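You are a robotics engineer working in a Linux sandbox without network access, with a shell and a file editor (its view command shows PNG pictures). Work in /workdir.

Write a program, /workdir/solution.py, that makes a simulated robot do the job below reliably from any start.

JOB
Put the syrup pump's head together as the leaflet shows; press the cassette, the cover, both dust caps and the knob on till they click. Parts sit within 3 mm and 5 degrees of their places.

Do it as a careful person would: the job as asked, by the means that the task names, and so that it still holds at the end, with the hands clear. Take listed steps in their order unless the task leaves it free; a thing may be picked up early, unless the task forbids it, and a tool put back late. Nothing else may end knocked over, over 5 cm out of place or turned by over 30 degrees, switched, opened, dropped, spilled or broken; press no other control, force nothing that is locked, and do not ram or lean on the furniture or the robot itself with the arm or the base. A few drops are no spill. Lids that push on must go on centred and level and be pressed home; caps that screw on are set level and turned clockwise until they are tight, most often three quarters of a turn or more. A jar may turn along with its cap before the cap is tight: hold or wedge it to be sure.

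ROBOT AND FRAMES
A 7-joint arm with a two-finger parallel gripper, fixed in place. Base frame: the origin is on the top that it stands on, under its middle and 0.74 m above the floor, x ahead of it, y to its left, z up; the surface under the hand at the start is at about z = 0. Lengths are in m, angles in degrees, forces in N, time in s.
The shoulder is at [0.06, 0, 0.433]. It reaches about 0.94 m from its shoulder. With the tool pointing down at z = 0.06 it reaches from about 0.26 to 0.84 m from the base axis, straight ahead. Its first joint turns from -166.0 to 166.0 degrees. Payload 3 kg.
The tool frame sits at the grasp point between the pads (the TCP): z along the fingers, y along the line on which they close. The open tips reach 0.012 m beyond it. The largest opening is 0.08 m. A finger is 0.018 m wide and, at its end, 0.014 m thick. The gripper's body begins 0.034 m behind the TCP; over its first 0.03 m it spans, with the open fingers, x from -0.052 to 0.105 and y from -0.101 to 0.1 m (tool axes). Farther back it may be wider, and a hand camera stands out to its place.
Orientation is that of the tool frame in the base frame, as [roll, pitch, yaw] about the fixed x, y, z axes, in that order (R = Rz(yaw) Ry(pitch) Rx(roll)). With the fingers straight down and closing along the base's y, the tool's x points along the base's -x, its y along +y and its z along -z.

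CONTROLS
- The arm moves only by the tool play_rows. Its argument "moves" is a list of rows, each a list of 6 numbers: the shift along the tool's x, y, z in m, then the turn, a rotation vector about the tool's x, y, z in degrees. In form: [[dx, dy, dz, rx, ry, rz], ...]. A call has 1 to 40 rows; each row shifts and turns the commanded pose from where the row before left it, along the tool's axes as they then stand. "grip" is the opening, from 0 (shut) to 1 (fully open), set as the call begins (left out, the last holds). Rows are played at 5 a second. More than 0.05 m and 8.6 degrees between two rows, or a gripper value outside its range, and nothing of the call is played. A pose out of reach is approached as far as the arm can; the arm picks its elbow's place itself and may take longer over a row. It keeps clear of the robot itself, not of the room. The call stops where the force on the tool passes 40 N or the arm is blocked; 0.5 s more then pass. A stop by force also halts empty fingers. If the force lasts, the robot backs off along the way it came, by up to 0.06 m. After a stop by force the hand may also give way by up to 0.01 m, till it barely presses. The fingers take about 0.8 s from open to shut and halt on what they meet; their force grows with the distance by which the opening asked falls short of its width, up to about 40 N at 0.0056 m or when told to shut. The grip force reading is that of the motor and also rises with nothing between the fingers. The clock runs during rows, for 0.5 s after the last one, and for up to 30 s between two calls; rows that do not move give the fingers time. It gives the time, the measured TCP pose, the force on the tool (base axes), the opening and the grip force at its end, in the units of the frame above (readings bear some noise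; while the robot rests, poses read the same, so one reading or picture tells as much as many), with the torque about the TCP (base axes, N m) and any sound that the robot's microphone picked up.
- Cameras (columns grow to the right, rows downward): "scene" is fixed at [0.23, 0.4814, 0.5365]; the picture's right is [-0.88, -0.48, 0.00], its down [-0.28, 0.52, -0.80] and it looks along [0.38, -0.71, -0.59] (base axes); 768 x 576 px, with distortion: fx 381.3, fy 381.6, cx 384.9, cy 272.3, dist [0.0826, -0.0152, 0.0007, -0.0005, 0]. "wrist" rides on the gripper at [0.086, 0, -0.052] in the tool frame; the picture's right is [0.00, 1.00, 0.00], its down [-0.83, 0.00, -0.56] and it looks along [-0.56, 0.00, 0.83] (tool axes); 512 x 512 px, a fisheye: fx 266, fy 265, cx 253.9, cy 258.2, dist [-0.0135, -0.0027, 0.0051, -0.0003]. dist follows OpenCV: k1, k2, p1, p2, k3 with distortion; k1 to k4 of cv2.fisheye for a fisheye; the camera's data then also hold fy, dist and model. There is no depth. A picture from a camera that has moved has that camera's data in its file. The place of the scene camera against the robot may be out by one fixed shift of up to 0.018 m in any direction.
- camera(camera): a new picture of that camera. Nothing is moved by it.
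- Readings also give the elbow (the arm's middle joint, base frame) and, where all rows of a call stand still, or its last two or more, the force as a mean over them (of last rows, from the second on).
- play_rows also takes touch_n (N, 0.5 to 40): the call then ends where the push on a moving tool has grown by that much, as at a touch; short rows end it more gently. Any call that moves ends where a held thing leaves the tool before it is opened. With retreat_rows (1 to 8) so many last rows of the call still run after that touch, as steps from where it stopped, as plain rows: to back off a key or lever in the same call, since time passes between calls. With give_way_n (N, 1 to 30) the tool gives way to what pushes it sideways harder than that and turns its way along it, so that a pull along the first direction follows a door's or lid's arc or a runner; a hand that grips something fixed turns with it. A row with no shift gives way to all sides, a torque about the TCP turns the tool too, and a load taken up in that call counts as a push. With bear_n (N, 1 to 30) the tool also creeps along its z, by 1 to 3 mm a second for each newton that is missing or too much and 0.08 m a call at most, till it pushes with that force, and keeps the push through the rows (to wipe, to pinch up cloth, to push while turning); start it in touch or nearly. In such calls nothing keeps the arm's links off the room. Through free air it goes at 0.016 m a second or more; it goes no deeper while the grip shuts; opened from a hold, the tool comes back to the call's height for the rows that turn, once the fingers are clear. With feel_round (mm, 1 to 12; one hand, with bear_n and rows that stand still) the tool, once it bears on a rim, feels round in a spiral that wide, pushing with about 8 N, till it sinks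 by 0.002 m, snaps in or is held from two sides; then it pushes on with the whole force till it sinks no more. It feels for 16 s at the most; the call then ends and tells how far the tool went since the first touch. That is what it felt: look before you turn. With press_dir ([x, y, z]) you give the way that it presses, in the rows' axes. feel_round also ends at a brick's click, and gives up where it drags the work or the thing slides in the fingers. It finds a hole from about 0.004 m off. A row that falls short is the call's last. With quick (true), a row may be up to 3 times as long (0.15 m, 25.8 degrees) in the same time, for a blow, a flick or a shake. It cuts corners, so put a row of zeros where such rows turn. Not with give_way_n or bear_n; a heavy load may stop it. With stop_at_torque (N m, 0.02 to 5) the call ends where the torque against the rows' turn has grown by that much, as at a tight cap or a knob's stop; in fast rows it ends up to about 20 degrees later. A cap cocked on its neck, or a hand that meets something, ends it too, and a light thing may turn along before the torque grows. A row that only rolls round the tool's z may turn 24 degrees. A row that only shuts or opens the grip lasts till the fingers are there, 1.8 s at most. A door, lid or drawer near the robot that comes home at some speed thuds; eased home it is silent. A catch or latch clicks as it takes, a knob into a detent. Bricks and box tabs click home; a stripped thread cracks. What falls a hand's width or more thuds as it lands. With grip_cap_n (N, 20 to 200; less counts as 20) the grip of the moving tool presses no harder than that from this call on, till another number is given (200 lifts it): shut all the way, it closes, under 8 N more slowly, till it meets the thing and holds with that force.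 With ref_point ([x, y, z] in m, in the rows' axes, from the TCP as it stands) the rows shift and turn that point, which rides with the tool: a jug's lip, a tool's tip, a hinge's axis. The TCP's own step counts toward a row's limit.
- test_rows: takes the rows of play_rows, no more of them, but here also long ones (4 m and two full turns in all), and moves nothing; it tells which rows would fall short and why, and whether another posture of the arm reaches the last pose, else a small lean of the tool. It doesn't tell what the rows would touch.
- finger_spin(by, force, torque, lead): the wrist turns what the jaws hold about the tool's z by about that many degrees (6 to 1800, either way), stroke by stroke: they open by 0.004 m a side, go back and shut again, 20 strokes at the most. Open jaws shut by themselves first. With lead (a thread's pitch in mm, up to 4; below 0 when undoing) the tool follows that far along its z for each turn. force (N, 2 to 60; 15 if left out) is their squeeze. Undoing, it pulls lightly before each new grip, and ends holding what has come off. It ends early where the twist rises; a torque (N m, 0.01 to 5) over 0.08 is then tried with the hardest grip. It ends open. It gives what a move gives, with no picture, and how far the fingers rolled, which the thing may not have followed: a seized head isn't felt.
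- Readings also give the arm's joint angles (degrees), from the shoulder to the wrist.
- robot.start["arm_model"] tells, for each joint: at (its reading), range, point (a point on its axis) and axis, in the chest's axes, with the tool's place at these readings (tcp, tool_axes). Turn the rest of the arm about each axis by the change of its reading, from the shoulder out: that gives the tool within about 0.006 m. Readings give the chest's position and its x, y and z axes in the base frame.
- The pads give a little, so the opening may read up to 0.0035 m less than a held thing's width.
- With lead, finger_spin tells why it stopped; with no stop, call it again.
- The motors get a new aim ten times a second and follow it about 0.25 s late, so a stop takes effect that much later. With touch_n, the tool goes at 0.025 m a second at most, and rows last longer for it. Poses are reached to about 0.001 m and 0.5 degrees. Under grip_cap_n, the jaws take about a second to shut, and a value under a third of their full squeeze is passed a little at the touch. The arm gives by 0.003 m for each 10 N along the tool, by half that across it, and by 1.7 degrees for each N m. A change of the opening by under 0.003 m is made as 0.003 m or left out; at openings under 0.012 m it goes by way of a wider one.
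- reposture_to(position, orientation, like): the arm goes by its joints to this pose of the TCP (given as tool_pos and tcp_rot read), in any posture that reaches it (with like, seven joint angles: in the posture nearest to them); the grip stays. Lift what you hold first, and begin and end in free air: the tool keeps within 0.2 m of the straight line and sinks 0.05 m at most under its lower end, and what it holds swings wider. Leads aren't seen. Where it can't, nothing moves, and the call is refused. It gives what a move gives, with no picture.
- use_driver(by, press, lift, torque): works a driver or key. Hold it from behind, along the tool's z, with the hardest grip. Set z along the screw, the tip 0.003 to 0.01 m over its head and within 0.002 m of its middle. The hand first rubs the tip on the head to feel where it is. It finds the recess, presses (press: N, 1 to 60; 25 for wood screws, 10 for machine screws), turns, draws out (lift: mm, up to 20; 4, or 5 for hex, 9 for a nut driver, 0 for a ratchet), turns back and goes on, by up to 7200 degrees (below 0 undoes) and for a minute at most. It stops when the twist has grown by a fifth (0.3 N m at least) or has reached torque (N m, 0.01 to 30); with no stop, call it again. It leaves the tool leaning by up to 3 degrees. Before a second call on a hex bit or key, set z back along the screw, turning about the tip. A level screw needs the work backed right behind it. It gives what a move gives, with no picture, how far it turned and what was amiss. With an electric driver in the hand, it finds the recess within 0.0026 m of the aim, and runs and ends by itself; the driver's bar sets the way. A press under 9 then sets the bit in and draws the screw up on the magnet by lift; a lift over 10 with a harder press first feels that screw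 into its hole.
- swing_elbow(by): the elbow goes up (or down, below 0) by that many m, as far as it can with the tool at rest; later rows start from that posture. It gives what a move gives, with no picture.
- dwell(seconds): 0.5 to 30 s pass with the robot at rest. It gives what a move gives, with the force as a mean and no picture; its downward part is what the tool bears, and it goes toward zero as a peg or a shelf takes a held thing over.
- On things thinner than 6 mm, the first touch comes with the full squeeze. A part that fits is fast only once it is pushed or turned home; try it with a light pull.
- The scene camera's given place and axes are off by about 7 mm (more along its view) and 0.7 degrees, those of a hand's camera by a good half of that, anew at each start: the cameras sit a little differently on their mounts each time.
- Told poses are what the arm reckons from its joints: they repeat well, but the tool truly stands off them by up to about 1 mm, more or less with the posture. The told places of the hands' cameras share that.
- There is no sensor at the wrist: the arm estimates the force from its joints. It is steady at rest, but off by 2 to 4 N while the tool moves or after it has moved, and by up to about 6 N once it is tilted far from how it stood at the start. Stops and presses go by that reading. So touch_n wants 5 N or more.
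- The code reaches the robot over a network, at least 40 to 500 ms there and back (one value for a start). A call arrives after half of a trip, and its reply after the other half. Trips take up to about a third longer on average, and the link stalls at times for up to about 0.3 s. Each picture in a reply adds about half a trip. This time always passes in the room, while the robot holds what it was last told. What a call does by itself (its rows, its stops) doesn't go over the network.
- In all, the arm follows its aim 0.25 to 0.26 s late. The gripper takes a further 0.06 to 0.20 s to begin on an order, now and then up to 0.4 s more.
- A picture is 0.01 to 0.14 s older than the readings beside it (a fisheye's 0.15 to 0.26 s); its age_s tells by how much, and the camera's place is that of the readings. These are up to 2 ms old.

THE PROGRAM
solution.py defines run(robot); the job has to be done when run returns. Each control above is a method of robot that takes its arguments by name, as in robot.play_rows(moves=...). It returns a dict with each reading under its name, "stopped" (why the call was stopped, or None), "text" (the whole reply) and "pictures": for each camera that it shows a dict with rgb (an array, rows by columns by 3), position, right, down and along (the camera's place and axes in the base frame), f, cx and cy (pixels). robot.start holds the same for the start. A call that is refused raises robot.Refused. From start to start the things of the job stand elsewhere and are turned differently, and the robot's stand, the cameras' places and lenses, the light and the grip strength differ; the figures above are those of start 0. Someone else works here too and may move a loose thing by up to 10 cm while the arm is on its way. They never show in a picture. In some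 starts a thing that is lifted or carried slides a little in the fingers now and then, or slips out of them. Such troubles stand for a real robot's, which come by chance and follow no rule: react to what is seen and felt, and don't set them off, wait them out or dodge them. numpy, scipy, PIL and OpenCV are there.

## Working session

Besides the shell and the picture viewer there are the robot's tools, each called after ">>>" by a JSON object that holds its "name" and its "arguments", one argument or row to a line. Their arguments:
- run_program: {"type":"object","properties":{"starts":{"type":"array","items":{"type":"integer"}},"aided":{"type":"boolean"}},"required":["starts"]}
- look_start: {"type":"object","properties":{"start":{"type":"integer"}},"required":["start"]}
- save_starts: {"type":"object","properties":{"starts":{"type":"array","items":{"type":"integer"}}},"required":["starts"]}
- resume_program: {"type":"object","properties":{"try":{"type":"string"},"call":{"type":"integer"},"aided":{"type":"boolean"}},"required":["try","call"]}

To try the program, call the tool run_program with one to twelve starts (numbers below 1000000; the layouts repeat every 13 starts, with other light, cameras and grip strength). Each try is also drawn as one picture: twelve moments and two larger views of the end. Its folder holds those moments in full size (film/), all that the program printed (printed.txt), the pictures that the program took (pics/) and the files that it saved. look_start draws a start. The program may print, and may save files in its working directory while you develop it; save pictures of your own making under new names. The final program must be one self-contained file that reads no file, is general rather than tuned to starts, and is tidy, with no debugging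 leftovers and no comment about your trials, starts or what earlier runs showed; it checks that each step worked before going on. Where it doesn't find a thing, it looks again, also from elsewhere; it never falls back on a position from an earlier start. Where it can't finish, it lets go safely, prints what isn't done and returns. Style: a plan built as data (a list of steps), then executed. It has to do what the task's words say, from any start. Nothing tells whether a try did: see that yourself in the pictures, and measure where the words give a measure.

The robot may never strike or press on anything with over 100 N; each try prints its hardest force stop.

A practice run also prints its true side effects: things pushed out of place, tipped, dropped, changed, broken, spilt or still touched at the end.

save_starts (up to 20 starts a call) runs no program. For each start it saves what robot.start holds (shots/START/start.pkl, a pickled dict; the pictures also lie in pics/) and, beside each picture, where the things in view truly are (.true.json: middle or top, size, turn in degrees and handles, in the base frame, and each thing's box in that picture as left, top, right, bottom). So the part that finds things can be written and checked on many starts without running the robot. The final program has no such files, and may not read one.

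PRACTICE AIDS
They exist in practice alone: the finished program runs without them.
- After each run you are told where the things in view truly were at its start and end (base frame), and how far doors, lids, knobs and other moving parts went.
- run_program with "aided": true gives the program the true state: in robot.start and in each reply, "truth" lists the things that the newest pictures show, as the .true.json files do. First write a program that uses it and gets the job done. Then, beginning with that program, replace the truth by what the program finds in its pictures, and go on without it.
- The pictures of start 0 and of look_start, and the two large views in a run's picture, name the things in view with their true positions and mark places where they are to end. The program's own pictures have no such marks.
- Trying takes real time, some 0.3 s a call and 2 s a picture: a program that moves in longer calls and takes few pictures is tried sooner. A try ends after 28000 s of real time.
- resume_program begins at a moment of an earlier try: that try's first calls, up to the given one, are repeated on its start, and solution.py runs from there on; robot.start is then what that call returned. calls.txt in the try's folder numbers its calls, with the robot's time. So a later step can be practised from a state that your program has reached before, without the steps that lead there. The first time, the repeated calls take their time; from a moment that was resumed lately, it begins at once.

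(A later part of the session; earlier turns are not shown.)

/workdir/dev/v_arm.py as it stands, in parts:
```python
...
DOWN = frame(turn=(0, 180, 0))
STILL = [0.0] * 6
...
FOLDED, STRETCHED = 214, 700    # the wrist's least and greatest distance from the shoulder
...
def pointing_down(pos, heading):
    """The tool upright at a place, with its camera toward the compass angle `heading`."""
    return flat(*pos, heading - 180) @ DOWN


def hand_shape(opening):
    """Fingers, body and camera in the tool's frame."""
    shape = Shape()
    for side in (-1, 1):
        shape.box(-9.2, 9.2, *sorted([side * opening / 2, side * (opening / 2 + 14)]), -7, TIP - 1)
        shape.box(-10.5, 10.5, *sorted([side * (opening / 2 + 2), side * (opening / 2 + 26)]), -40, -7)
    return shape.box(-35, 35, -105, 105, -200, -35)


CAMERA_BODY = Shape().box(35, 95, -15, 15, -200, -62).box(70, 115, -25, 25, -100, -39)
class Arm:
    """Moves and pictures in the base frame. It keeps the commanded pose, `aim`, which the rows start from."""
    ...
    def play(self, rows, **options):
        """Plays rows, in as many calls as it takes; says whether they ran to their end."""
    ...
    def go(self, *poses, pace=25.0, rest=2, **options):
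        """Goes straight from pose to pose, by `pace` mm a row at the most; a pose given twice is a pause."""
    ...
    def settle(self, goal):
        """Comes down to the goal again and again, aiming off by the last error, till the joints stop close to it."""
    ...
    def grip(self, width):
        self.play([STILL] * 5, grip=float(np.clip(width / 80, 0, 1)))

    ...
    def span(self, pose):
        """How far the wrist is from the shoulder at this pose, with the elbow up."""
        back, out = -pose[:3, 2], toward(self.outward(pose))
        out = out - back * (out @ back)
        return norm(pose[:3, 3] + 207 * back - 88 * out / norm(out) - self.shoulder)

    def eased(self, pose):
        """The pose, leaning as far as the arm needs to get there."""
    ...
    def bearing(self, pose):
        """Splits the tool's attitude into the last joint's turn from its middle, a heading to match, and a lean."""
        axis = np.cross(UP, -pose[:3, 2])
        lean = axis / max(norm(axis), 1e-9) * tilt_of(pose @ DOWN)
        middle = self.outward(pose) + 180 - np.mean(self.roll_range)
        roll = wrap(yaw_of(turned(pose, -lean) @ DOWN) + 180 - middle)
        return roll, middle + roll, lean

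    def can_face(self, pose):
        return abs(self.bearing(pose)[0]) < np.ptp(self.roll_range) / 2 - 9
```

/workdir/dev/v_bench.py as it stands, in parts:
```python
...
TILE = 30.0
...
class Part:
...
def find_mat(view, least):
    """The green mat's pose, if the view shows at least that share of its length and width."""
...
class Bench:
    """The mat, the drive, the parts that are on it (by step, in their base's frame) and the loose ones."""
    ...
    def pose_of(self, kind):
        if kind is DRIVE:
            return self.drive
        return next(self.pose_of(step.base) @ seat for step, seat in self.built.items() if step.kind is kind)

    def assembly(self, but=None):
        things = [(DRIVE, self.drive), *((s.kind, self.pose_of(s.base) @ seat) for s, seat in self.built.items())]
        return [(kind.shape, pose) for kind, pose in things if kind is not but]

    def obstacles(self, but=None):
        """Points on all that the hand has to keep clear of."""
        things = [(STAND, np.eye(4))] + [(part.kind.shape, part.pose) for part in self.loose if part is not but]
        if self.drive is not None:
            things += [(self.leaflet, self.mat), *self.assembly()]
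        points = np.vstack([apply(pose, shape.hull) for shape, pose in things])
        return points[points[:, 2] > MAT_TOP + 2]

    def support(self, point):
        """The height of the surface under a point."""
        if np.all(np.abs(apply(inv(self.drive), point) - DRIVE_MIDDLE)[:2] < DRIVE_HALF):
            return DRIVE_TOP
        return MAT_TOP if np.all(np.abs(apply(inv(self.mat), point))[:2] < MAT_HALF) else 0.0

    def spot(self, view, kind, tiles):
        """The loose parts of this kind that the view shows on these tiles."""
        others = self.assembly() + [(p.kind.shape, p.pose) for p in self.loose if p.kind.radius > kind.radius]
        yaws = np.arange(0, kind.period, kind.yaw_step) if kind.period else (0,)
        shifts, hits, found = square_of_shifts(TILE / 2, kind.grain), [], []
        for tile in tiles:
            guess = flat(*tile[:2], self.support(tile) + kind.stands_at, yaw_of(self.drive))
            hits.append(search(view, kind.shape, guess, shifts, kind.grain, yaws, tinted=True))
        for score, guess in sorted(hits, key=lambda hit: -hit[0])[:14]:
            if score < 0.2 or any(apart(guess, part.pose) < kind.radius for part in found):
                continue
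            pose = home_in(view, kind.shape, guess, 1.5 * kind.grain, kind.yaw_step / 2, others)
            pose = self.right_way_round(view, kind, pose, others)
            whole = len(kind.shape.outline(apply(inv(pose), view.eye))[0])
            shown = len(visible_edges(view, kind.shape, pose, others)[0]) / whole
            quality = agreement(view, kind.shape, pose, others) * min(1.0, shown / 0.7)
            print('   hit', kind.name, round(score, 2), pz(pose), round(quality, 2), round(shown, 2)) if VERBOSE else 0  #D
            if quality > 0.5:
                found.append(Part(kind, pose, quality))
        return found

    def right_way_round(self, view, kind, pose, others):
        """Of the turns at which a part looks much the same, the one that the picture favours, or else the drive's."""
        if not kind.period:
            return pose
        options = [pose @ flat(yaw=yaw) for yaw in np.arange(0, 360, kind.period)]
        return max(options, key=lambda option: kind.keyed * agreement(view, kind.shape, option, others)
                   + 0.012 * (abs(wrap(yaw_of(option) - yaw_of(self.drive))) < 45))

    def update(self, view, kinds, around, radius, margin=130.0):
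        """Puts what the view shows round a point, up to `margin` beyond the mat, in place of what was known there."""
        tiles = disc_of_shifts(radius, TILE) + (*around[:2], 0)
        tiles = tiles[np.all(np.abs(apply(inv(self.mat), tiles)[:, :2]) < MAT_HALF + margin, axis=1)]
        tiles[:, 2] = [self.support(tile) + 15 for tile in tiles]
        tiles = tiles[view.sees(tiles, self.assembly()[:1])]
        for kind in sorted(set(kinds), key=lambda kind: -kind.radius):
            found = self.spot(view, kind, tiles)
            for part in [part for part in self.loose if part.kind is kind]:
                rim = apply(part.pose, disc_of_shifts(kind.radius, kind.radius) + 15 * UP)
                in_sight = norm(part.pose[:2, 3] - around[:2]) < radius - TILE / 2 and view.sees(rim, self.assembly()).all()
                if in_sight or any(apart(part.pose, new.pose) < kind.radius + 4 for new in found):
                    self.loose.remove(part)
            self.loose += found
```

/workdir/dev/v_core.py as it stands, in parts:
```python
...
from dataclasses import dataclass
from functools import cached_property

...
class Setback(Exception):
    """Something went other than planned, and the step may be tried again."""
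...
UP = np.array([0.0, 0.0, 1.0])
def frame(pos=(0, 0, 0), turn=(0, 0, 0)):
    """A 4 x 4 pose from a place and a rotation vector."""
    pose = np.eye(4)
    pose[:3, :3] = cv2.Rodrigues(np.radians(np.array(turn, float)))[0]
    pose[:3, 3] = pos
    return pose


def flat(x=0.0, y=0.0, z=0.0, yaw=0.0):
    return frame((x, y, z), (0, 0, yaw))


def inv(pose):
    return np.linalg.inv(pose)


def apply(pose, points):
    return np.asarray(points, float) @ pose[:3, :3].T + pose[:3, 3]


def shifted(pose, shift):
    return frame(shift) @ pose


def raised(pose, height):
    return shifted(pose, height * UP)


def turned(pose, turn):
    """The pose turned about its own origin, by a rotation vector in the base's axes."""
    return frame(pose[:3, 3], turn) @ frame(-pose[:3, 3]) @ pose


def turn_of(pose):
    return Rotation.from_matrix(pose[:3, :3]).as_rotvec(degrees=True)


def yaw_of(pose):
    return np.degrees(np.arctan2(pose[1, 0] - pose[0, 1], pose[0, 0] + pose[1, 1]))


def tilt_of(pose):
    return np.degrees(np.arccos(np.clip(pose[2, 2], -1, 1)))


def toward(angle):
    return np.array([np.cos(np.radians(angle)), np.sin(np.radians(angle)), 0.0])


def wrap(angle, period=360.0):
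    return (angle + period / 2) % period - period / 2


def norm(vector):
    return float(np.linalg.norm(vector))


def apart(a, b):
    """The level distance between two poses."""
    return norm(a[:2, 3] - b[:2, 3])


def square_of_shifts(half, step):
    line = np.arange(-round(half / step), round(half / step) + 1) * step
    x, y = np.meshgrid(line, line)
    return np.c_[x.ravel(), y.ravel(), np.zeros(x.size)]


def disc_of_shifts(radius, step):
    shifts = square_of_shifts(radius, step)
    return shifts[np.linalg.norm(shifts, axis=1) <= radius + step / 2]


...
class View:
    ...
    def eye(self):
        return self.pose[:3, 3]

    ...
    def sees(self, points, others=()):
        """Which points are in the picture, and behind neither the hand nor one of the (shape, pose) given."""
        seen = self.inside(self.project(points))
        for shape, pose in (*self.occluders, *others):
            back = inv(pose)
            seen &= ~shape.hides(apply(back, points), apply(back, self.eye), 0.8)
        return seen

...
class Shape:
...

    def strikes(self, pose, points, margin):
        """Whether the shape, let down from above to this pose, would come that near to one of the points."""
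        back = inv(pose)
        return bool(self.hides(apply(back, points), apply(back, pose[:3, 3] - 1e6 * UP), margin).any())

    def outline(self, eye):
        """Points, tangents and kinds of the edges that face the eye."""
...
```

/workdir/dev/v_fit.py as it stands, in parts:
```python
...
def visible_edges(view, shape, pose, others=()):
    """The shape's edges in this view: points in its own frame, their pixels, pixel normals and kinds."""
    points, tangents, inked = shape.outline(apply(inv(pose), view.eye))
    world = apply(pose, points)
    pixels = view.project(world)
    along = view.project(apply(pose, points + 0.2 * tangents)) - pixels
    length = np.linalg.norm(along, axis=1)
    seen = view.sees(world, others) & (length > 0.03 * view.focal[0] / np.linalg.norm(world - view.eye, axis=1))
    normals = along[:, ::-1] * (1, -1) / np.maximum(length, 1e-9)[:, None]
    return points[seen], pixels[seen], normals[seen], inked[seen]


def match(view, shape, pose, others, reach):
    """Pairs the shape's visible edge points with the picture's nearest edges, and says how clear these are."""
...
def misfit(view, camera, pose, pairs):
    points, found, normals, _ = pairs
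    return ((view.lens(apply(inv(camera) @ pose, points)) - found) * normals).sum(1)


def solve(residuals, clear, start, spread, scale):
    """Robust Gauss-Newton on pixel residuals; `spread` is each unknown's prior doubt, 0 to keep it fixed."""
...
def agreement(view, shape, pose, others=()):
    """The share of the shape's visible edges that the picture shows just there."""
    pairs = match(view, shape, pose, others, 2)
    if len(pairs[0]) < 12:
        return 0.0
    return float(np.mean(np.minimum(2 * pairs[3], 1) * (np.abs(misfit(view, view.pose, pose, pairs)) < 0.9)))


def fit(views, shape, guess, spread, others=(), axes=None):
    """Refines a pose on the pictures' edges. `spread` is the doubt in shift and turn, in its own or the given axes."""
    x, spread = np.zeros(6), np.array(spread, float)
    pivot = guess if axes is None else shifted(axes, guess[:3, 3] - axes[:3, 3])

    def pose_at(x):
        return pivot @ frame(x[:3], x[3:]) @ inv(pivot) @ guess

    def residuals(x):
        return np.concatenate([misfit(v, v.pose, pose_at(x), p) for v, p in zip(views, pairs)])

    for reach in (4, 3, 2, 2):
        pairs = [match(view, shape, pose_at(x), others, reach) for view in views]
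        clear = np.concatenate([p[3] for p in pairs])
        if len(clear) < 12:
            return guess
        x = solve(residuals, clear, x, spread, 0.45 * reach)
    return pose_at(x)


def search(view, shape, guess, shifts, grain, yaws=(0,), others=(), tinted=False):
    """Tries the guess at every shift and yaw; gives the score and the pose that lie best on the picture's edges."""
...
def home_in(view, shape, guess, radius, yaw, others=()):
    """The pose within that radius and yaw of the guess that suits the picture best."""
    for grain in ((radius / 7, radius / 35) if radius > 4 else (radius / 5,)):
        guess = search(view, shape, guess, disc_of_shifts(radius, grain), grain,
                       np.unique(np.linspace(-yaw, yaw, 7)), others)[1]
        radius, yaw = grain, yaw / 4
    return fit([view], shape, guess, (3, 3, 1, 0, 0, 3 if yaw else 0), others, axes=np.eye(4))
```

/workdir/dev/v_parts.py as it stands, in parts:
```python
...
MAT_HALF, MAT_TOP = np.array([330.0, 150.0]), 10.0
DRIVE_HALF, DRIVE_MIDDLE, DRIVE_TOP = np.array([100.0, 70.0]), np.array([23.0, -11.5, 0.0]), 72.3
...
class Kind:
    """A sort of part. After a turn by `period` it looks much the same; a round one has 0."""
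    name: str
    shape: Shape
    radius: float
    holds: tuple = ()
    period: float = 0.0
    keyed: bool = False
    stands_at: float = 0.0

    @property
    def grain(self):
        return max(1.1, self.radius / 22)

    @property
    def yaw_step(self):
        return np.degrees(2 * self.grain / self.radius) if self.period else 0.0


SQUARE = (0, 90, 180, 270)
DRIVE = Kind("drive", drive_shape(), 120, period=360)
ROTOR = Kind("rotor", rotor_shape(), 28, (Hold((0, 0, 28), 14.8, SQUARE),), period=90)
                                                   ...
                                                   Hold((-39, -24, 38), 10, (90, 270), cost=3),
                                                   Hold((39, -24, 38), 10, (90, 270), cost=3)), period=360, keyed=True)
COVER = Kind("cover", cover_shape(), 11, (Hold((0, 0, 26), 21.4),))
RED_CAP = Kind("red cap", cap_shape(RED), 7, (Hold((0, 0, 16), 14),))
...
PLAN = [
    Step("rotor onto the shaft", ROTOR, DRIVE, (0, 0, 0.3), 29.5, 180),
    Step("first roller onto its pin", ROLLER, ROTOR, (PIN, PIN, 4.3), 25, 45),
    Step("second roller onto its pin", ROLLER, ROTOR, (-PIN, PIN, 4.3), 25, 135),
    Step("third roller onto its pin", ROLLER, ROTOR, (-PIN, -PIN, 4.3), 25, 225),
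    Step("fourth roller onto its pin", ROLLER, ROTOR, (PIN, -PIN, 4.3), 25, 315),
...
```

```bash
cd /workdir/dev; python3 - <<'E'
import re
s=open('v_fit.py').read()
s=s.replace('''def fit(views, shape, guess, spread, others=(), axes=None):
    """Refines a pose on the pictures' edges. `spread` is the doubt in shift and turn, in its own or the given axes."""
    x, spread = np.zeros(6), np.array(spread, float)
    pivot = guess if axes is None else shifted(axes, guess[:3, 3] - axes[:3, 3])
''','''def fit(views, shape, guess, spread, others=(), pivot=None):
    """Refines a pose on the pictures' edges. `spread` is the doubt in shift and turn, about itself or a pivot."""
    x, spread = np.zeros(6), np.array(spread, float)
    pivot = frame(guess[:3, 3]) if pivot is None else pivot
''')
s=s.replace(", others, axes=np.eye(4))",", others)")
open('v_fit.py','w').write(s)

s=open('v_core.py').read()
s=s.replace('''def square_of_shifts''','''def mix(a, b, share):
    return a + share * (b - a)


def square_of_shifts''',1)
open('v_core.py','w').write(s)

s=open('v_parts.py').read()
s=s.replace('''    stands_at: float = 0.0

''','''    stands_at: float = 0.0
    landmark: tuple = (0, 0, 0)

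''',1)
s=s.replace('120, period=360)','120, period=360, landmark=(55, -15, 0))')
s=s.replace('''cost=3)), period=360, keyed=True)''','''cost=3)),
                period=360, keyed=True, landmark=(0, -25, 38))''')
open('v_parts.py','w').write(s)

s=open('v_bench.py').read()
a=s.index('    def spot(self'); b=s.index('    def right_way_round')
s=s[:a]+'''    def spot(self, view, kind, tiles):
        """The loose parts of this kind that the view shows on these tiles."""
        larger = [part for part in self.loose if part.kind.radius > kind.radius]
        others = self.assembly() + [(part.kind.shape, part.pose) for part in larger]
        yaws = np.arange(0, kind.period, kind.yaw_step) if kind.period else (0,)
        shifts, hits, found = square_of_shifts(TILE / 2, kind.grain), [], []
        for tile in tiles:
            guess = flat(*tile[:2], self.support(tile) + kind.stands_at, yaw_of(self.drive))
            hits.append(search(view, kind.shape, guess, shifts, kind.grain, yaws, tinted=True))
        for score, guess in sorted(hits, key=lambda hit: -hit[0])[:14]:
            if score < 0.3 or any(apart(guess, part.pose) < part.kind.radius for part in found):
                continue
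            pose = home_in(view, kind.shape, guess, 1.5 * kind.grain, kind.yaw_step / 2, others)
            pose = self.right_way_round(view, kind, pose, others)
            whole = len(kind.shape.outline(apply(inv(pose), view.eye))[0])
            shown = len(visible_edges(view, kind.shape, pose, others)[0]) / whole
            quality = agreement(view, kind.shape, pose, others) * min(1.0, shown / 0.7)
            print('   hit', kind.name, round(score, 2), pz(pose), round(quality, 2), round(shown, 2)) if VERBOSE else 0  #D
            if quality > 0.6:
                found.append(Part(kind, pose, quality + score))
        return found

'''+s[b:]
a=s.index('    def update(self')
s=s[:a]+'''    def update(self, view, kinds, around, radius, astray=False):
        """Puts what the view shows on the mat round a point in place of what was known there.

        With `astray` it also looks on the drive and beside the mat.
        """
        tiles = disc_of_shifts(radius, TILE) + (*around[:2], 0)
        tiles[:, 2] = [self.support(tile) + 10 for tile in tiles]
        beyond = (np.abs(apply(inv(self.mat), tiles)[:, :2]) - MAT_HALF).max(1)
        wanted = beyond < 130 if astray else (beyond < 0) & (tiles[:, 2] < DRIVE_TOP)
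        tiles = tiles[wanted & view.sees(tiles, self.assembly()[:1])]
        for kind in sorted(set(kinds), key=lambda kind: -kind.radius):
            found = self.spot(view, kind, tiles)
            for part in [part for part in self.loose if part.kind is kind]:
                rim = apply(part.pose, disc_of_shifts(kind.radius, kind.radius) + 15 * UP)
                searched = any(norm(tile[:2] - part.pose[:2, 3]) < 0.75 * TILE for tile in tiles)
                if searched and view.sees(rim, self.assembly()).all() \\
                        or any(apart(part.pose, new.pose) < kind.radius + 4 for new in found):
                    self.loose.remove(part)
            self.loose += found
'''
s=s.replace('''    def assembly(self, but=None):''','''    def set_pose(self, kind, pose):
        if kind is DRIVE:
            self.drive = pose
        for step in self.built:
            if step.kind is kind:
                self.built[step] = inv(self.pose_of(step.base)) @ pose

    def seat(self, step):
        return self.pose_of(step.base) @ frame(step.seat)

    def assembly(self, but=None):''')
open('v_bench.py','w').write(s)
E
cat > v_hand.py <<'E'


# ---------------------------------------------------------------- moving and looking among the things

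LOOK_AHEAD = 70     # the TCP stands this far behind a point that the camera looks down on


class Hand:
    """The arm among the things on the bench, with the part that it holds and that part's pose in the tool."""

    def __init__(self, robot):
        self.arm, self.bench = Arm(robot), Bench()
        self.part = self.held = None

    def load(self, pose):
        return [(self.part.kind.shape, pose @ self.held)] if self.part else []

    def above(self, pose, points):
        """The lowest pose over this one at which the hand and its load are well clear of the points and the mat."""
        points = points[np.linalg.norm(points[:, :2] - pose[:2, 3], axis=1) < 240]
        body = hand_shape(self.arm.opening)
        while True:
            at = self.arm.eased(pose)
            solids = [(body, at), (CAMERA_BODY, at), *self.load(at)]
            if not any(shape.strikes(place, points, 10) or shape.lowest(place) < MAT_TOP + 10 for shape, place in solids):
                return pose
            pose = raised(pose, 5)

    def travel(self, goal):
        """Goes to the goal over all that lies between, rising no higher than it has to."""
        arm, start, points = self.arm, self.arm.aim, self.bench.obstacles()
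        (_, from_heading, from_lean), (_, to_heading, to_lean) = arm.bearing(start), arm.bearing(goal)
        count = int(np.ceil(max(apart(start, goal) / 22, abs(to_heading - from_heading) / 7.5, 1)))
        path = [turned(pointing_down(mix(start[:3, 3], goal[:3, 3], t), mix(from_heading, to_heading, t)),
                       mix(from_lean, to_lean, t)) for t in np.linspace(0, 1, count + 1)]
        heights = np.array([self.above(pose, points)[2, 3] for pose in path])
        rows_between = np.abs(np.arange(count + 1)[:, None] - np.arange(count + 1))
        heights = (heights - 20 * np.maximum(rows_between - 1, 0)).max(1)
        path = [arm.eased(raised(pose, height - pose[2, 3])) for pose, height in zip(path, heights)]
        arm.go(path[0], *path, path[-1], goal, pace=30)
        if arm.stopped or norm(arm.pose[:3, 3] - goal[:3, 3]) > 15:
            raise Setback(arm.stopped or "the arm can't get there")

    def view(self):
        view = self.arm.view()
        view.occluders += self.load(view.tool)
        return view

    def look_over(self, point, height, heading):
        """A picture from above the point, with the camera toward that heading if the arm can do so with ease."""
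        arm, points, options = self.arm, self.bench.obstacles(), []
        for swing in SQUARE:
            wish = pointing_down(point + height * UP - LOOK_AHEAD * toward(heading + swing), heading + swing)
            pose = arm.eased(self.above(wish, points))
            cost = tilt_of(pose @ DOWN) + 15 * (swing > 0) + (pose[2, 3] - wish[2, 3]) / 10
            options.append((cost + 1000 * (not arm.can_face(pose)), pose))
        self.travel(min(options, key=lambda option: option[0])[1])
        return self.view()

    def find_drive(self):
        """Finds the mat and the drive from high above."""
        arm, bench = self.arm, self.bench
        rough = bench.mat if bench.mat is not None else find_mat(arm.view("scene"), 0.6)
        guesses = [flat(*480 * toward(angle), angle) for angle in (0, -40, 40, -80, 80)]
        for guess in ([rough] if rough is not None else []) + guesses:
            headings = [yaw_of(guess) + side for side in (-90, 90)]
            poses = [arm.eased(pointing_down((*guess[:2, 3], 330), heading)) for heading in headings]
            for pose in filter(arm.can_face, poses):
                arm.go(arm.eased(raised(arm.aim, max(0, 330 - arm.aim[2, 3]))), rest=0)
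                self.travel(pose)
                view = self.view()
                mat = find_mat(view, 0.85)
                drive = None if mat is None else find_drive(view, mat)
                if drive is not None:
                    bench.drive = drive
                    bench.mat = mat @ flat(yaw=180 * (abs(wrap(yaw_of(mat) - yaw_of(drive))) > 90))
                    return
        raise Setback("the drive is nowhere to be seen")

    def calibrate(self):
        """Works out how the camera really sits on the hand, from the drive's print as it shows from all sides."""
        arm, drive, views, pairs = self.arm, self.bench.drive, [], []
        headings = [yaw_of(drive) + swing for swing in range(0, 360, 60)]
        poses = [pointing_down(apply(drive, (40, -15, 90 + 35 * (k % 2))) - 55 * toward(heading), heading)
                 for k, heading in enumerate(headings)]
        for pose in sorted(filter(arm.can_face, poses), key=lambda pose: arm.bearing(pose)[0]):
            self.travel(arm.eased(pose))
            view = self.view()
            seen = fit([view], DRIVE.shape, home_in(view, DRIVE.shape, drive, 20, 3), (5, 5, 5, 0.7, 0.7, 3))
            print('  cal', pz(seen), agreement(view, DRIVE.shape, seen))  #D
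            if agreement(view, DRIVE.shape, seen) > 0.7:
                views.append(view)
                pairs.append(match(view, DRIVE.shape, seen, (), 2))
        if len(views) < 3:
            raise Setback("the drive's print doesn't show clearly")
        terms = np.vstack([np.hstack([view.tool[:3, :3], np.eye(3)[:, :2]]) for view in views])
        reach = np.concatenate([view.told[:3, 3] - view.tool[:3, 3] for view in views])
        arm.told_offset = np.r_[np.linalg.lstsq(terms, reach, rcond=None)[0][3:], 0]

        def residuals(x):
            mount, place = frame(x[:3], x[3:6]), drive @ flat(x[6], x[7], 0, x[8])
            return np.concatenate([misfit(view, shifted(view.told, -arm.told_offset) @ mount, place, paired)
                                   for view, paired in zip(views, pairs)])

        x, clear = np.zeros(9), np.concatenate([paired[3] for paired in pairs])
        for scale in (30, 5, 1.5, 0.8):
            x = solve(residuals, clear, x, np.array([8, 8, 8, 1, 1, 1, 30, 30, 10.0]), scale)
        print('  cal', x, arm.told_offset, np.median(np.abs(residuals(x))))  #D
        if np.median(np.abs(residuals(x))) > 0.6:
            raise Setback("the pictures of the drive don't agree")
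        arm.mount_error, self.bench.drive = frame(x[:3], x[3:6]), drive @ flat(x[6], x[7], 0, x[8])
E
cat > v_job.py <<'E'


# ---------------------------------------------------------------- carrying out the plan

LOOKOUTS = ((-200, 0), (200, 0), (0, -70), (-110, 80), (130, 80), (-290, -60), (110, -80), (-110, -80))
TRIES = 6
MOST_PUSH = 33      # N


def room_round(pose, opening, points):
    """How much room the hand has at this pose, in rough steps up to 6 mm; 0 if it has none."""
    points = points[np.linalg.norm(points[:, :2] - pose[:2, 3], axis=1) < 240]
    solids = (hand_shape(opening), CAMERA_BODY)
    return next((room for room in (6, 3, 1) if not any(shape.strikes(pose, points, room) for shape in solids)), 0)


class Job(Hand):
    """Takes the plan's steps one by one."""

    def wanted(self):
        return [step.kind for step in PLAN if step not in self.bench.built]

    def known(self, kind):
        return [part for part in self.bench.loose if part.kind is kind]

    def survey(self, kinds, astray=False):
        """Looks from one place after another till a part of each kind is known."""
        mat = self.bench.mat
        for k, spot in enumerate(LOOKOUTS):
            if all(len(self.known(kind)) >= kinds.count(kind) for kind in kinds) or k > 1 and not astray:
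                return
            point = apply(mat, (*spot, 0))
            self.bench.update(self.look_over(point, 150, yaw_of(mat) - 90), self.wanted(), point, 210, astray)
            print('  loose', [(p.kind.name, *np.round(p.pose[:3, 3]).astype(int).tolist(), round(p.quality, 2)) for p in self.bench.loose])  #D

    def prepare(self):
        self.find_drive()
        self.calibrate()
        self.survey(self.wanted())

    # ------------------------------------------------------------ taking a part

    def placing(self, step, held, opening):
        """The best turn for the part on its seat, as its pose in the base's frame, or None if the hand has no room."""
        arm, bench = self.arm, self.bench
        points, base, options = bench.obstacles(), bench.pose_of(step.base), []
        for yaw in (0,) if step.kind.period else range(0, 360, 15):
            seat = flat(*step.seat, yaw)
            goal = base @ seat @ inv(held)
            if arm.can_face(goal):
                options.append((abs(wrap(arm.bearing(goal)[1] - yaw_of(base) - step.facing)), seat, goal))
        options.sort(key=lambda option: option[0])
        return next((seat for _, seat, goal in options if room_round(raised(goal, 3), opening + 4, points)), None)

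    def grasp_for(self, part, step):
        """The best hold on the part, and the tool's pose for it in the part's frame."""
        arm, bench, options = self.arm, self.bench, []
        floor = bench.support(part.pose[:3, 3])
        for hold in part.kind.holds:
            for heading in hold.headings:
                for lean in range(-20, 21, 5):
                    grasp = pointing_down(hold.point, heading) @ frame(turn=(0, lean, 0))
                    pose = part.pose @ grasp
                    strain = max(0, FOLDED - 2 - arm.span(pose), arm.span(pose) - STRETCHED)
                    swing = abs(wrap(arm.bearing(pose)[1] - yaw_of(bench.drive) - step.facing))
                    if arm.can_face(pose):
                        options.append((hold.cost + abs(lean) / 4 + strain / 3 + swing / 200, hold, grasp))
        points, own, best = bench.obstacles(but=part), apply(part.pose, part.kind.shape.hull), (np.inf,)
        for cost, hold, grasp in sorted(options, key=lambda option: option[0]):
            if cost >= best[0]:
                break
            opening = hold.width + 10
            grasp = raised(grasp, max(0, floor + 0.8 - hand_shape(opening).lowest(part.pose @ grasp)))
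            room = room_round(part.pose @ grasp, opening, points)
            if room and cost + 6 - room < best[0] and room_round(part.pose @ grasp, opening, own) \
                    and self.placing(step, inv(grasp), hold.width) is not None:
                best = (cost + 6 - room, hold, grasp)
        if len(best) == 1:
            raise Setback(f"the hand has no room round the {part.kind.name}")
        return best[1:]

    def look_at_part(self, step):
        """The part for this step, as a fresh picture from above shows it."""
        kind, bench = step.kind, self.bench
        self.survey([kind])
        self.survey([kind], astray=True)
        if not self.known(kind):
            raise Setback(f"no {kind.name} is to be seen")
        part = max(self.known(kind), key=lambda part: part.quality)
        try:
            heading = self.arm.bearing(part.pose @ self.grasp_for(part, step)[1])[1]
        except Setback:
            heading = yaw_of(bench.drive)
        point = part.pose[:3, 3]
        view = self.look_over(point, 45 + kind.radius, heading)
        bench.loose.remove(part)
        bench.update(view, self.wanted(), point, 70, astray=bench.support(point) != MAT_TOP)
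        part = min(self.known(kind), key=lambda other: apart(other.pose, part.pose), default=None)
        if part is None or norm(part.pose[:2, 3] - point[:2]) > 25:
            raise Setback(f"the {kind.name} is not where it was")
        return part, view

    def pick(self, step):
        arm, bench, kind = self.arm, self.bench, step.kind
        part, top = self.look_at_part(step)
        hold, grasp = self.grasp_for(part, step)
        arm.grip(hold.width + 10)
        self.travel(arm.eased(raised(part.pose @ grasp, 24)))
        close = self.view()
        others = bench.assembly() + [(other.kind.shape, other.pose) for other in bench.loose if other is not part]
        pose = fit([top, close], kind.shape, part.pose, (3, 3, 1 + kind.stands_at, 0, 0, 3 * bool(kind.period)), others)
        print('  part', pz(part.pose), '->', pz(pose), [round(agreement(v, kind.shape, pose, others), 2) for v in (top, close)])  #D
        if agreement(close, kind.shape, pose, others) < 0.4:
            raise Setback(f"the {kind.name} is not where it was")
        part.pose = pose
        hold, grasp = self.grasp_for(part, step)
        if not arm.go(raised(pose @ grasp, 24), pose @ grasp, pace=3, touch_n=8):
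            raise Setback(f"the fingers met something beside the {kind.name}")
        before = arm.pose
        arm.grip(0)
        bench.loose.remove(part)
        if not hold.width - 4.5 < arm.opening < hold.width + 2:
            raise Setback(f"the fingers missed the {kind.name}")
        held = inv(before) @ pose
        held[1, 3] = inv(grasp)[1, 3]
        self.part, self.held = part, held
        arm.go(raised(arm.aim, 8), pace=4)
        self.held = self.hold_in(arm.view(), (0.3 * bool(kind.period), 1, 1.5, 1, 1, 2 * bool(kind.period)))

    def hold_in(self, view, spread):
        """The held part's pose in the tool, as this picture shows it."""
        shape = self.part.kind.shape
        view.occluders = view.occluders[:1]
        pose = fit([view], shape, view.tool @ self.held, spread, pivot=view.tool @ frame((0, 0, 6)))
        print('  held', self.held[:3, 3], '->', (inv(view.tool) @ pose)[:3, 3], turn_of(inv(view.tool) @ pose @ inv(self.held)), round(agreement(view, shape, pose), 2))  #D
        return inv(view.tool) @ pose

    # ------------------------------------------------------------ putting it on

    def sight_seat(self, step, seat):
        """Finds the base anew, from above and from over the seat, and stays there."""
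        arm, bench, base = self.arm, self.bench, step.base
        goal, others = bench.pose_of(base) @ seat @ inv(self.held), bench.assembly(but=base)
        top = self.look_over(apply(bench.pose_of(base), base.landmark), 60, arm.bearing(goal)[1])
        pose = home_in(top, base.shape, bench.pose_of(base), 3, 4, others)
        print('  base', pz(bench.pose_of(base)), '->', pz(pose), round(agreement(top, base.shape, pose, others), 2))  #D
        if agreement(top, base.shape, pose, others) < 0.45:
            self.find_drive()
            raise Setback(f"the {base.name} is not where it was")
        self.travel(raised(pose @ seat @ inv(self.held), step.depth + 14))
        near = self.view()
        pose = fit([top, near], base.shape, pose, (2, 2, 1, 0, 0, 2), others)
        print('  base', pz(pose), [round(agreement(v, base.shape, pose, others), 2) for v in (top, near)])  #D
        bench.set_pose(base, pose)
        return near

    def place(self, step):
        arm, bench = self.arm, self.bench
        seat = self.placing(step, self.held, arm.opening)
        if seat is None:
            raise Setback("the hand has no room at the seat")
        near = self.sight_seat(step, seat)
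        self.hold_in(near, (0.3 * bool(step.kind.period), 1, 1.5, 1, 1, 2 * bool(step.kind.period)))
        goal = bench.pose_of(step.base) @ seat @ inv(self.held)
        arm.settle(raised(goal, step.depth + 2.5))
        unloaded, clicks = arm.force[2], arm.clicks
        arm.view()  #D
        arm.go(raised(arm.aim, -step.depth - 4.5), pace=1.5, touch_n=8)
        print('  gap', arm.pose[2, 3] - goal[2, 3])  #D
        if arm.pose[2, 3] - goal[2, 3] > step.depth - 3:
            arm.view()  #D
            arm.play([STILL] * 10, bear_n=10, feel_round=3)
            arm.aim = arm.pose
            print('  gap', arm.pose[2, 3] - goal[2, 3])  #D
        for _ in range(25):
            gap, push = arm.pose[2, 3] - goal[2, 3], arm.force[2] - unloaded
            print('  gap', round(gap, 2), 'push', round(push, 1))  #D
            if arm.clicks > clicks if step.clicks else gap < 2:
                break
            if push > (MOST_PUSH if step.clicks else 15) or not arm.go(raised(arm.aim, -1.5)):
                break
        arm.view()  #D
        arm.go(raised(arm.aim, arm.pose[2, 3] - arm.aim[2, 3]))
        self.release()
        bench.built[step] = seat
        arm.go(raised(arm.aim, 35), pace=8)

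    def release(self):
        self.arm.grip(self.arm.opening + 7)
        self.part = self.held = None

    def confirm(self, step):
        bench, shape = self.bench, step.kind.shape
        seat = bench.pose_of(step.base) @ bench.built.pop(step)
        others = bench.assembly()
        view = self.view()
        pose = fit([view], shape, seat, (0.3, 0.3, 3, 1, 1, 2 * bool(step.kind.period)), others)
        print('  seated', pz(inv(seat) @ pose), round(agreement(view, shape, pose, others), 2))  #D
        bench.built[step] = inv(bench.pose_of(step.base)) @ seat

    def back_off(self):
        arm = self.arm
        if self.part and arm.opening < 3:
            self.part = self.held = None
        if not self.part:
            arm.grip(arm.opening + 7)
        arm.go(arm.eased(raised(arm.pose, 30)), pace=8)

    def carry_out(self, step):
        for _ in range(TRIES):
            tag(step.title)  #D
            try:
                if not self.part:
                    self.pick(step)
                self.place(step)
                return self.confirm(step)
            except Setback as setback:
                print(f"{step.title}: {setback}")
                self.back_off()
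        raise Setback(f"gave up after {TRIES} tries")


def run(robot):
    job = Job(robot)
    try:
        job.prepare()
        for step in PLAN:
            job.carry_out(step)
        job.look_over(job.bench.drive[:3, 3], 120, yaw_of(job.bench.drive) - 90)
    except (Setback, robot.Refused) as trouble:
        print(f"Stopped: {trouble}. Not done:", "; ".join(step.title for step in PLAN if step not in job.bench.built))
E
python3 - <<'E'
s=open('/workdir/dev/v_core.py').read()
s=s.replace('''    def strikes(self''','''    def lowest(self, pose):
        return apply(pose, self.hull)[:, 2].min()

    def strikes(self''')
s=s.replace("from functools import cached_property","from functools import cached_property, lru_cache")
open('/workdir/dev/v_core.py','w').write(s)
s=open('/workdir/dev/v_arm.py').read()
s=s.replace("def hand_shape(","@lru_cache(maxsize=64)\ndef hand_shape(")
open('/workdir/dev/v_arm.py','w').write(s)
E
cat > debug.py <<'E'


import pickle, time
VERBOSE = False
_n = [0]; _tag = ['prep']
def tag(t): _tag[0] = ''.join(t.split()[:2]); print('==', t)
np.set_printoptions(precision=2, suppress=True, linewidth=190)
def pz(P): return f"({P[0,3]:.2f} {P[1,3]:.2f} {P[2,3]:.2f} yaw {yaw_of(P):.2f} tilt {tilt_of(P):.2f})"
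_view = Arm.view
def _dview(self, camera='wrist'):
    r = self.robot.camera(camera=camera)
    class R:
        def camera(s, camera): return r
    rob = self.robot; self.robot = R()
    try: v = _view(self, camera)
    finally: self.robot = rob
    job = _job[0]
    state = dict(drive=job.bench.drive, mat=job.bench.mat, built={PLAN.index(s): p for s, p in job.bench.built.items()},
                 loose=[(p.kind.name, p.pose, p.quality) for p in job.bench.loose], held=job.held, part=job.part and job.part.kind.name)
    pickle.dump(dict(pic=r['pictures'][camera], reply={k: x for k, x in self.reply.items() if k not in ('pictures', 'truth', 'arm_model')},
                     truth=r.get('truth'), corr=self.mount_error, off=self.told_offset, state=state), open(f'v{_n[0]:03d}_{_tag[0]}.pkl', 'wb'))
    near = [t for t in r.get('truth') or [] if job.part and norm(np.array(t['centre']) * 1000 - self.pose[:3, 3]) < 60 and 'drive' not in t['name']]
    print(f'   view {_n[0]}', *[f"[{t['name']} in tool {apply(inv(self.pose), np.array(t['centre']) * 1000).round(1)} tilt {t.get('tilt')}]" for t in near if job.part.kind.name in t['name'] or job.part.kind.name.split()[0] in t['name']][:1])
    _n[0] += 1
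    return v
Arm.view = _dview
_note = Arm.note
def _dnote(self, reply, aim=None):
    self.reply = reply
    _note(self, reply, aim)
    known = ('clock', 'tool_pos', 'tcp_rot', 'force', 'ft_torque', 'opening', 'gripper_force', 'joint angles', 'elbow', 'joints allow', 'chest ', 'truth', 'mean force', 'stops so far')
    extra = [l for l in reply['text'].splitlines() if not l.startswith(known)]
    e = (self.pose[:3, 3] - aim[:3, 3]) if aim is not None else np.zeros(3)
    r = turn_of(self.pose @ inv(aim)) if aim is not None else np.zeros(3)
    print(f"   . t{reply['clock']} p{self.pose[:3,3]} e{e.round(1)} r{r.round(1)} F{self.force} o{self.opening:.1f} J{np.round(self.joints).astype(int).tolist()}", *extra)
Arm.note = _dnote
_job = [None]
_init = Hand.__init__
def _dinit(self, robot): _job[0] = self; _init(self, robot)
Hand.__init__ = _dinit
E
cat > build.py <<'E'
"""build.py [final] [extra.py]: writes /workdir/solution.py"""
import sys
src=''.join(open(f'/workdir/dev/{n}.py').read() for n in open('/workdir/dev/order.txt').read().split())
if 'final' in sys.argv:
    src=''.join(l for l in src.splitlines(True) if not l.rstrip().endswith('#D'))
else:
    src+=open('/workdir/dev/debug.py').read()
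    for a in sys.argv[1:]: src+='\n\n'+open('/workdir/dev/'+a).read()
compile(src,'solution','exec')
open('/workdir/solution.py','w').write(src); print(len(src.splitlines()),'lines')
E
echo "v_core v_fit v_parts v_arm v_bench v_hand v_job" > order.txt; python3 build.py; python3 -m pyflakes ../solution.py 2>&1 | head
```

```text
1234 lines
python3.13: No module named pyflakes
```

>>> {"name": "run_program", "arguments": {
  "starts": [5],
  "aided": true
}}

```text
start 5: the program ran to its end; ended at 690 s after 328 calls; force stops 0; side effects: none; picture: runs/008_start5/film.png
truly, at the start (base frame, m): pump drive middle [0.499, -0.112, 0.063], turned 179.0 degrees; pump rotor middle [0.674, -0.115, 0.027], turned 179.0 degrees; pump roller middle [0.771, -0.007, 0.019], turned 89.0 degrees; pump roller middle [0.716, -0.006, 0.019], turned 89.0 degrees; pump roller middle [0.661, -0.005, 0.019], turned 89.0 degrees; pump roller middle [0.606, -0.004, 0.019], turned 89.0 degrees; star plate middle [0.769, -0.117, 0.021], turned 179.0 degrees; tube cassette middle [0.294, -0.111, 0.035], turned 179.0 degrees; clear pump cover middle [0.236, 0.027, 0.023], turned 89.0 degrees; red dust cap middle [0.326, 0.026, 0.019], turned 89.0 degrees; yellow dust cap middle [0.381, 0.025, 0.019], turned 89.0 degrees; speed knob middle [0.461, 0.023, 0.019], turned 89.0 degrees; green parts board middle [0.5, -0.052, 0.01], turned 179.0 degrees
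truly, at the end (base frame, m): pump drive middle [0.5, -0.112, 0.063], turned 179.0 degrees; pump rotor middle [0.522, -0.125, 0.091], turned 175.0 degrees; star plate middle [0.521, -0.125, 0.099], turned 175.0 degrees; tube cassette middle [0.522, -0.117, 0.097], turned 179.0 degrees; clear pump cover middle [0.521, -0.125, 0.117], turned 149.0 degrees; red dust cap middle [0.327, 0.025, 0.019], turned 89.0 degrees; yellow dust cap middle [0.382, 0.025, 0.019], turned 89.0 degrees; speed knob middle [0.462, 0.023, 0.019], turned 89.0 degrees; green parts board middle [0.5, -0.052, 0.01], turned 179.0 degrees; dosing pump leaflet middle [0.122, -0.341, 0.133], turned -175.0 degrees
  8.5  63.8] e[-0.4 -0.8 -0.1] r[0.2 0.1 0.1] F[ 0.4 -2.1  1.4] o24.0 J[-50, 34, 25, 162, -97, 20, -122]
   . t659.0 p[326.6  26.3  52.8] e[-0.9  0.5  0.6] r[ 0.2  0.  -0. ] F[ 0.3 -2.1  2. ] o24.0 J[-50, 40, 31, 154, -115, 21, -102]
   view 95
  part (327.48 25.83 12.18 yaw 178.63 tilt 0.00) -> (327.54 25.85 12.30 yaw 178.63 tilt 0.00) [0.85, 0.24]
red cap onto the red port: the red cap is not where it was
   . t661.5 p[326.6  26.3  52.8] e[-0.9  0.5  0.6] r[ 0.2  0.  -0. ] F[ 0.3 -2.2  2. ] o31.0 J[-50, 40, 31, 154, -115, 21, -102]
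   . t663.6 p[326.   26.3  82.6] e[-0.6 -0.  -0.2] r[-0.  0.  0.] F[-0.1 -1.7 -0.4] o31.0 J[-50, 32, 32, 158, -108, 17, -107]
== red cap onto the red port
   . t666.5 p[258.8   8.9  64.6] e[-0.7 -0.4  0.4] r[0.  0.3 0. ] F[ 0.7 -2.1  1.7] o31.0 J[-50, 34, 25, 162, -96, 20, -122]
   view 96
   . t669.2 p[258.7   9.1  64.6] e[-0.8 -0.2  0.4] r[ 0.1 -0.2  0.1] F[ 0.5 -2.   1.7] o24.0 J[-50, 34, 25, 162, -98, 20, -121]
   . t672.1 p[327.   25.8  52.4] e[-0.5  0.1  0.4] r[ 0.1 -0.1  0.1] F[ 0.5 -2.   1.1] o24.0 J[-50, 40, 31, 154, -116, 21, -102]
   view 97
  part (327.54 25.71 12.00 yaw 178.63 tilt 0.00) -> (327.59 25.72 12.14 yaw 178.63 tilt 0.00) [0.86, 0.25]
red cap onto the red port: the red cap is not where it was
   . t674.6 p[327.   25.7  52.4] e[-0.5 -0.   0.4] r[ 0.1 -0.1  0.1] F[ 0.5 -2.   1.1] o31.0 J[-50, 40, 31, 154, -116, 21, -102]
   . t676.7 p[326.8  25.5  82.7] e[-0.2 -0.2  0.3] r[-0. -0. -0.] F[ 1.  -0.2 -0.6] o31.0 J[-50, 32, 32, 158, -109, 17, -107]
== red cap onto the red port
   . t679.6 p[259.3   8.5  64.4] e[-0.2 -0.7  0.4] r[-0.1 -0.   0.2] F[ 0.6 -1.   1.5] o31.0 J[-49, 34, 25, 162, -97, 20, -121]
   view 98
   . t682.4 p[259.3   8.5  64.4] e[-0.2 -0.7  0.4] r[-0.1 -0.   0.2] F[ 0.4 -1.2  1.4] o24.0 J[-49, 34, 25, 162, -97, 20, -121]
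   . t685.2 p[327.   25.2  52.9] e[-0.7 -0.5  0.4] r[ 0.1 -0.2  0.1] F[-1.8 -0.4  1.3] o24.0 J[-49, 39, 30, 154, -116, 20, -101]
   view 99
  part (327.74 25.71 12.46 yaw 178.63 tilt 0.00) -> (327.79 25.73 12.58 yaw 178.63 tilt 0.00) [0.83, 0.2]
red cap onto the red port: the red cap is not where it was
   . t688.0 p[327.   25.1  52.8] e[-0.7 -0.6  0.3] r[ 0.1 -0.2  0.1] F[-1.7 -0.4  1.2] o31.0 J[-49, 39, 30, 154, -116, 20, -101]
   . t690.1 p[326.8  25.2  82.9] e[-0.2  0.1  0.1] r[-0. -0.  0.] F[-0.7 -2.1  1.6] o31.0 J[-50, 32, 32, 158, -109, 17, -106]
Stopped: gave up after 6 tries. Not done: red cap onto the red port; yellow cap onto the yellow port; knob onto the spindle
```

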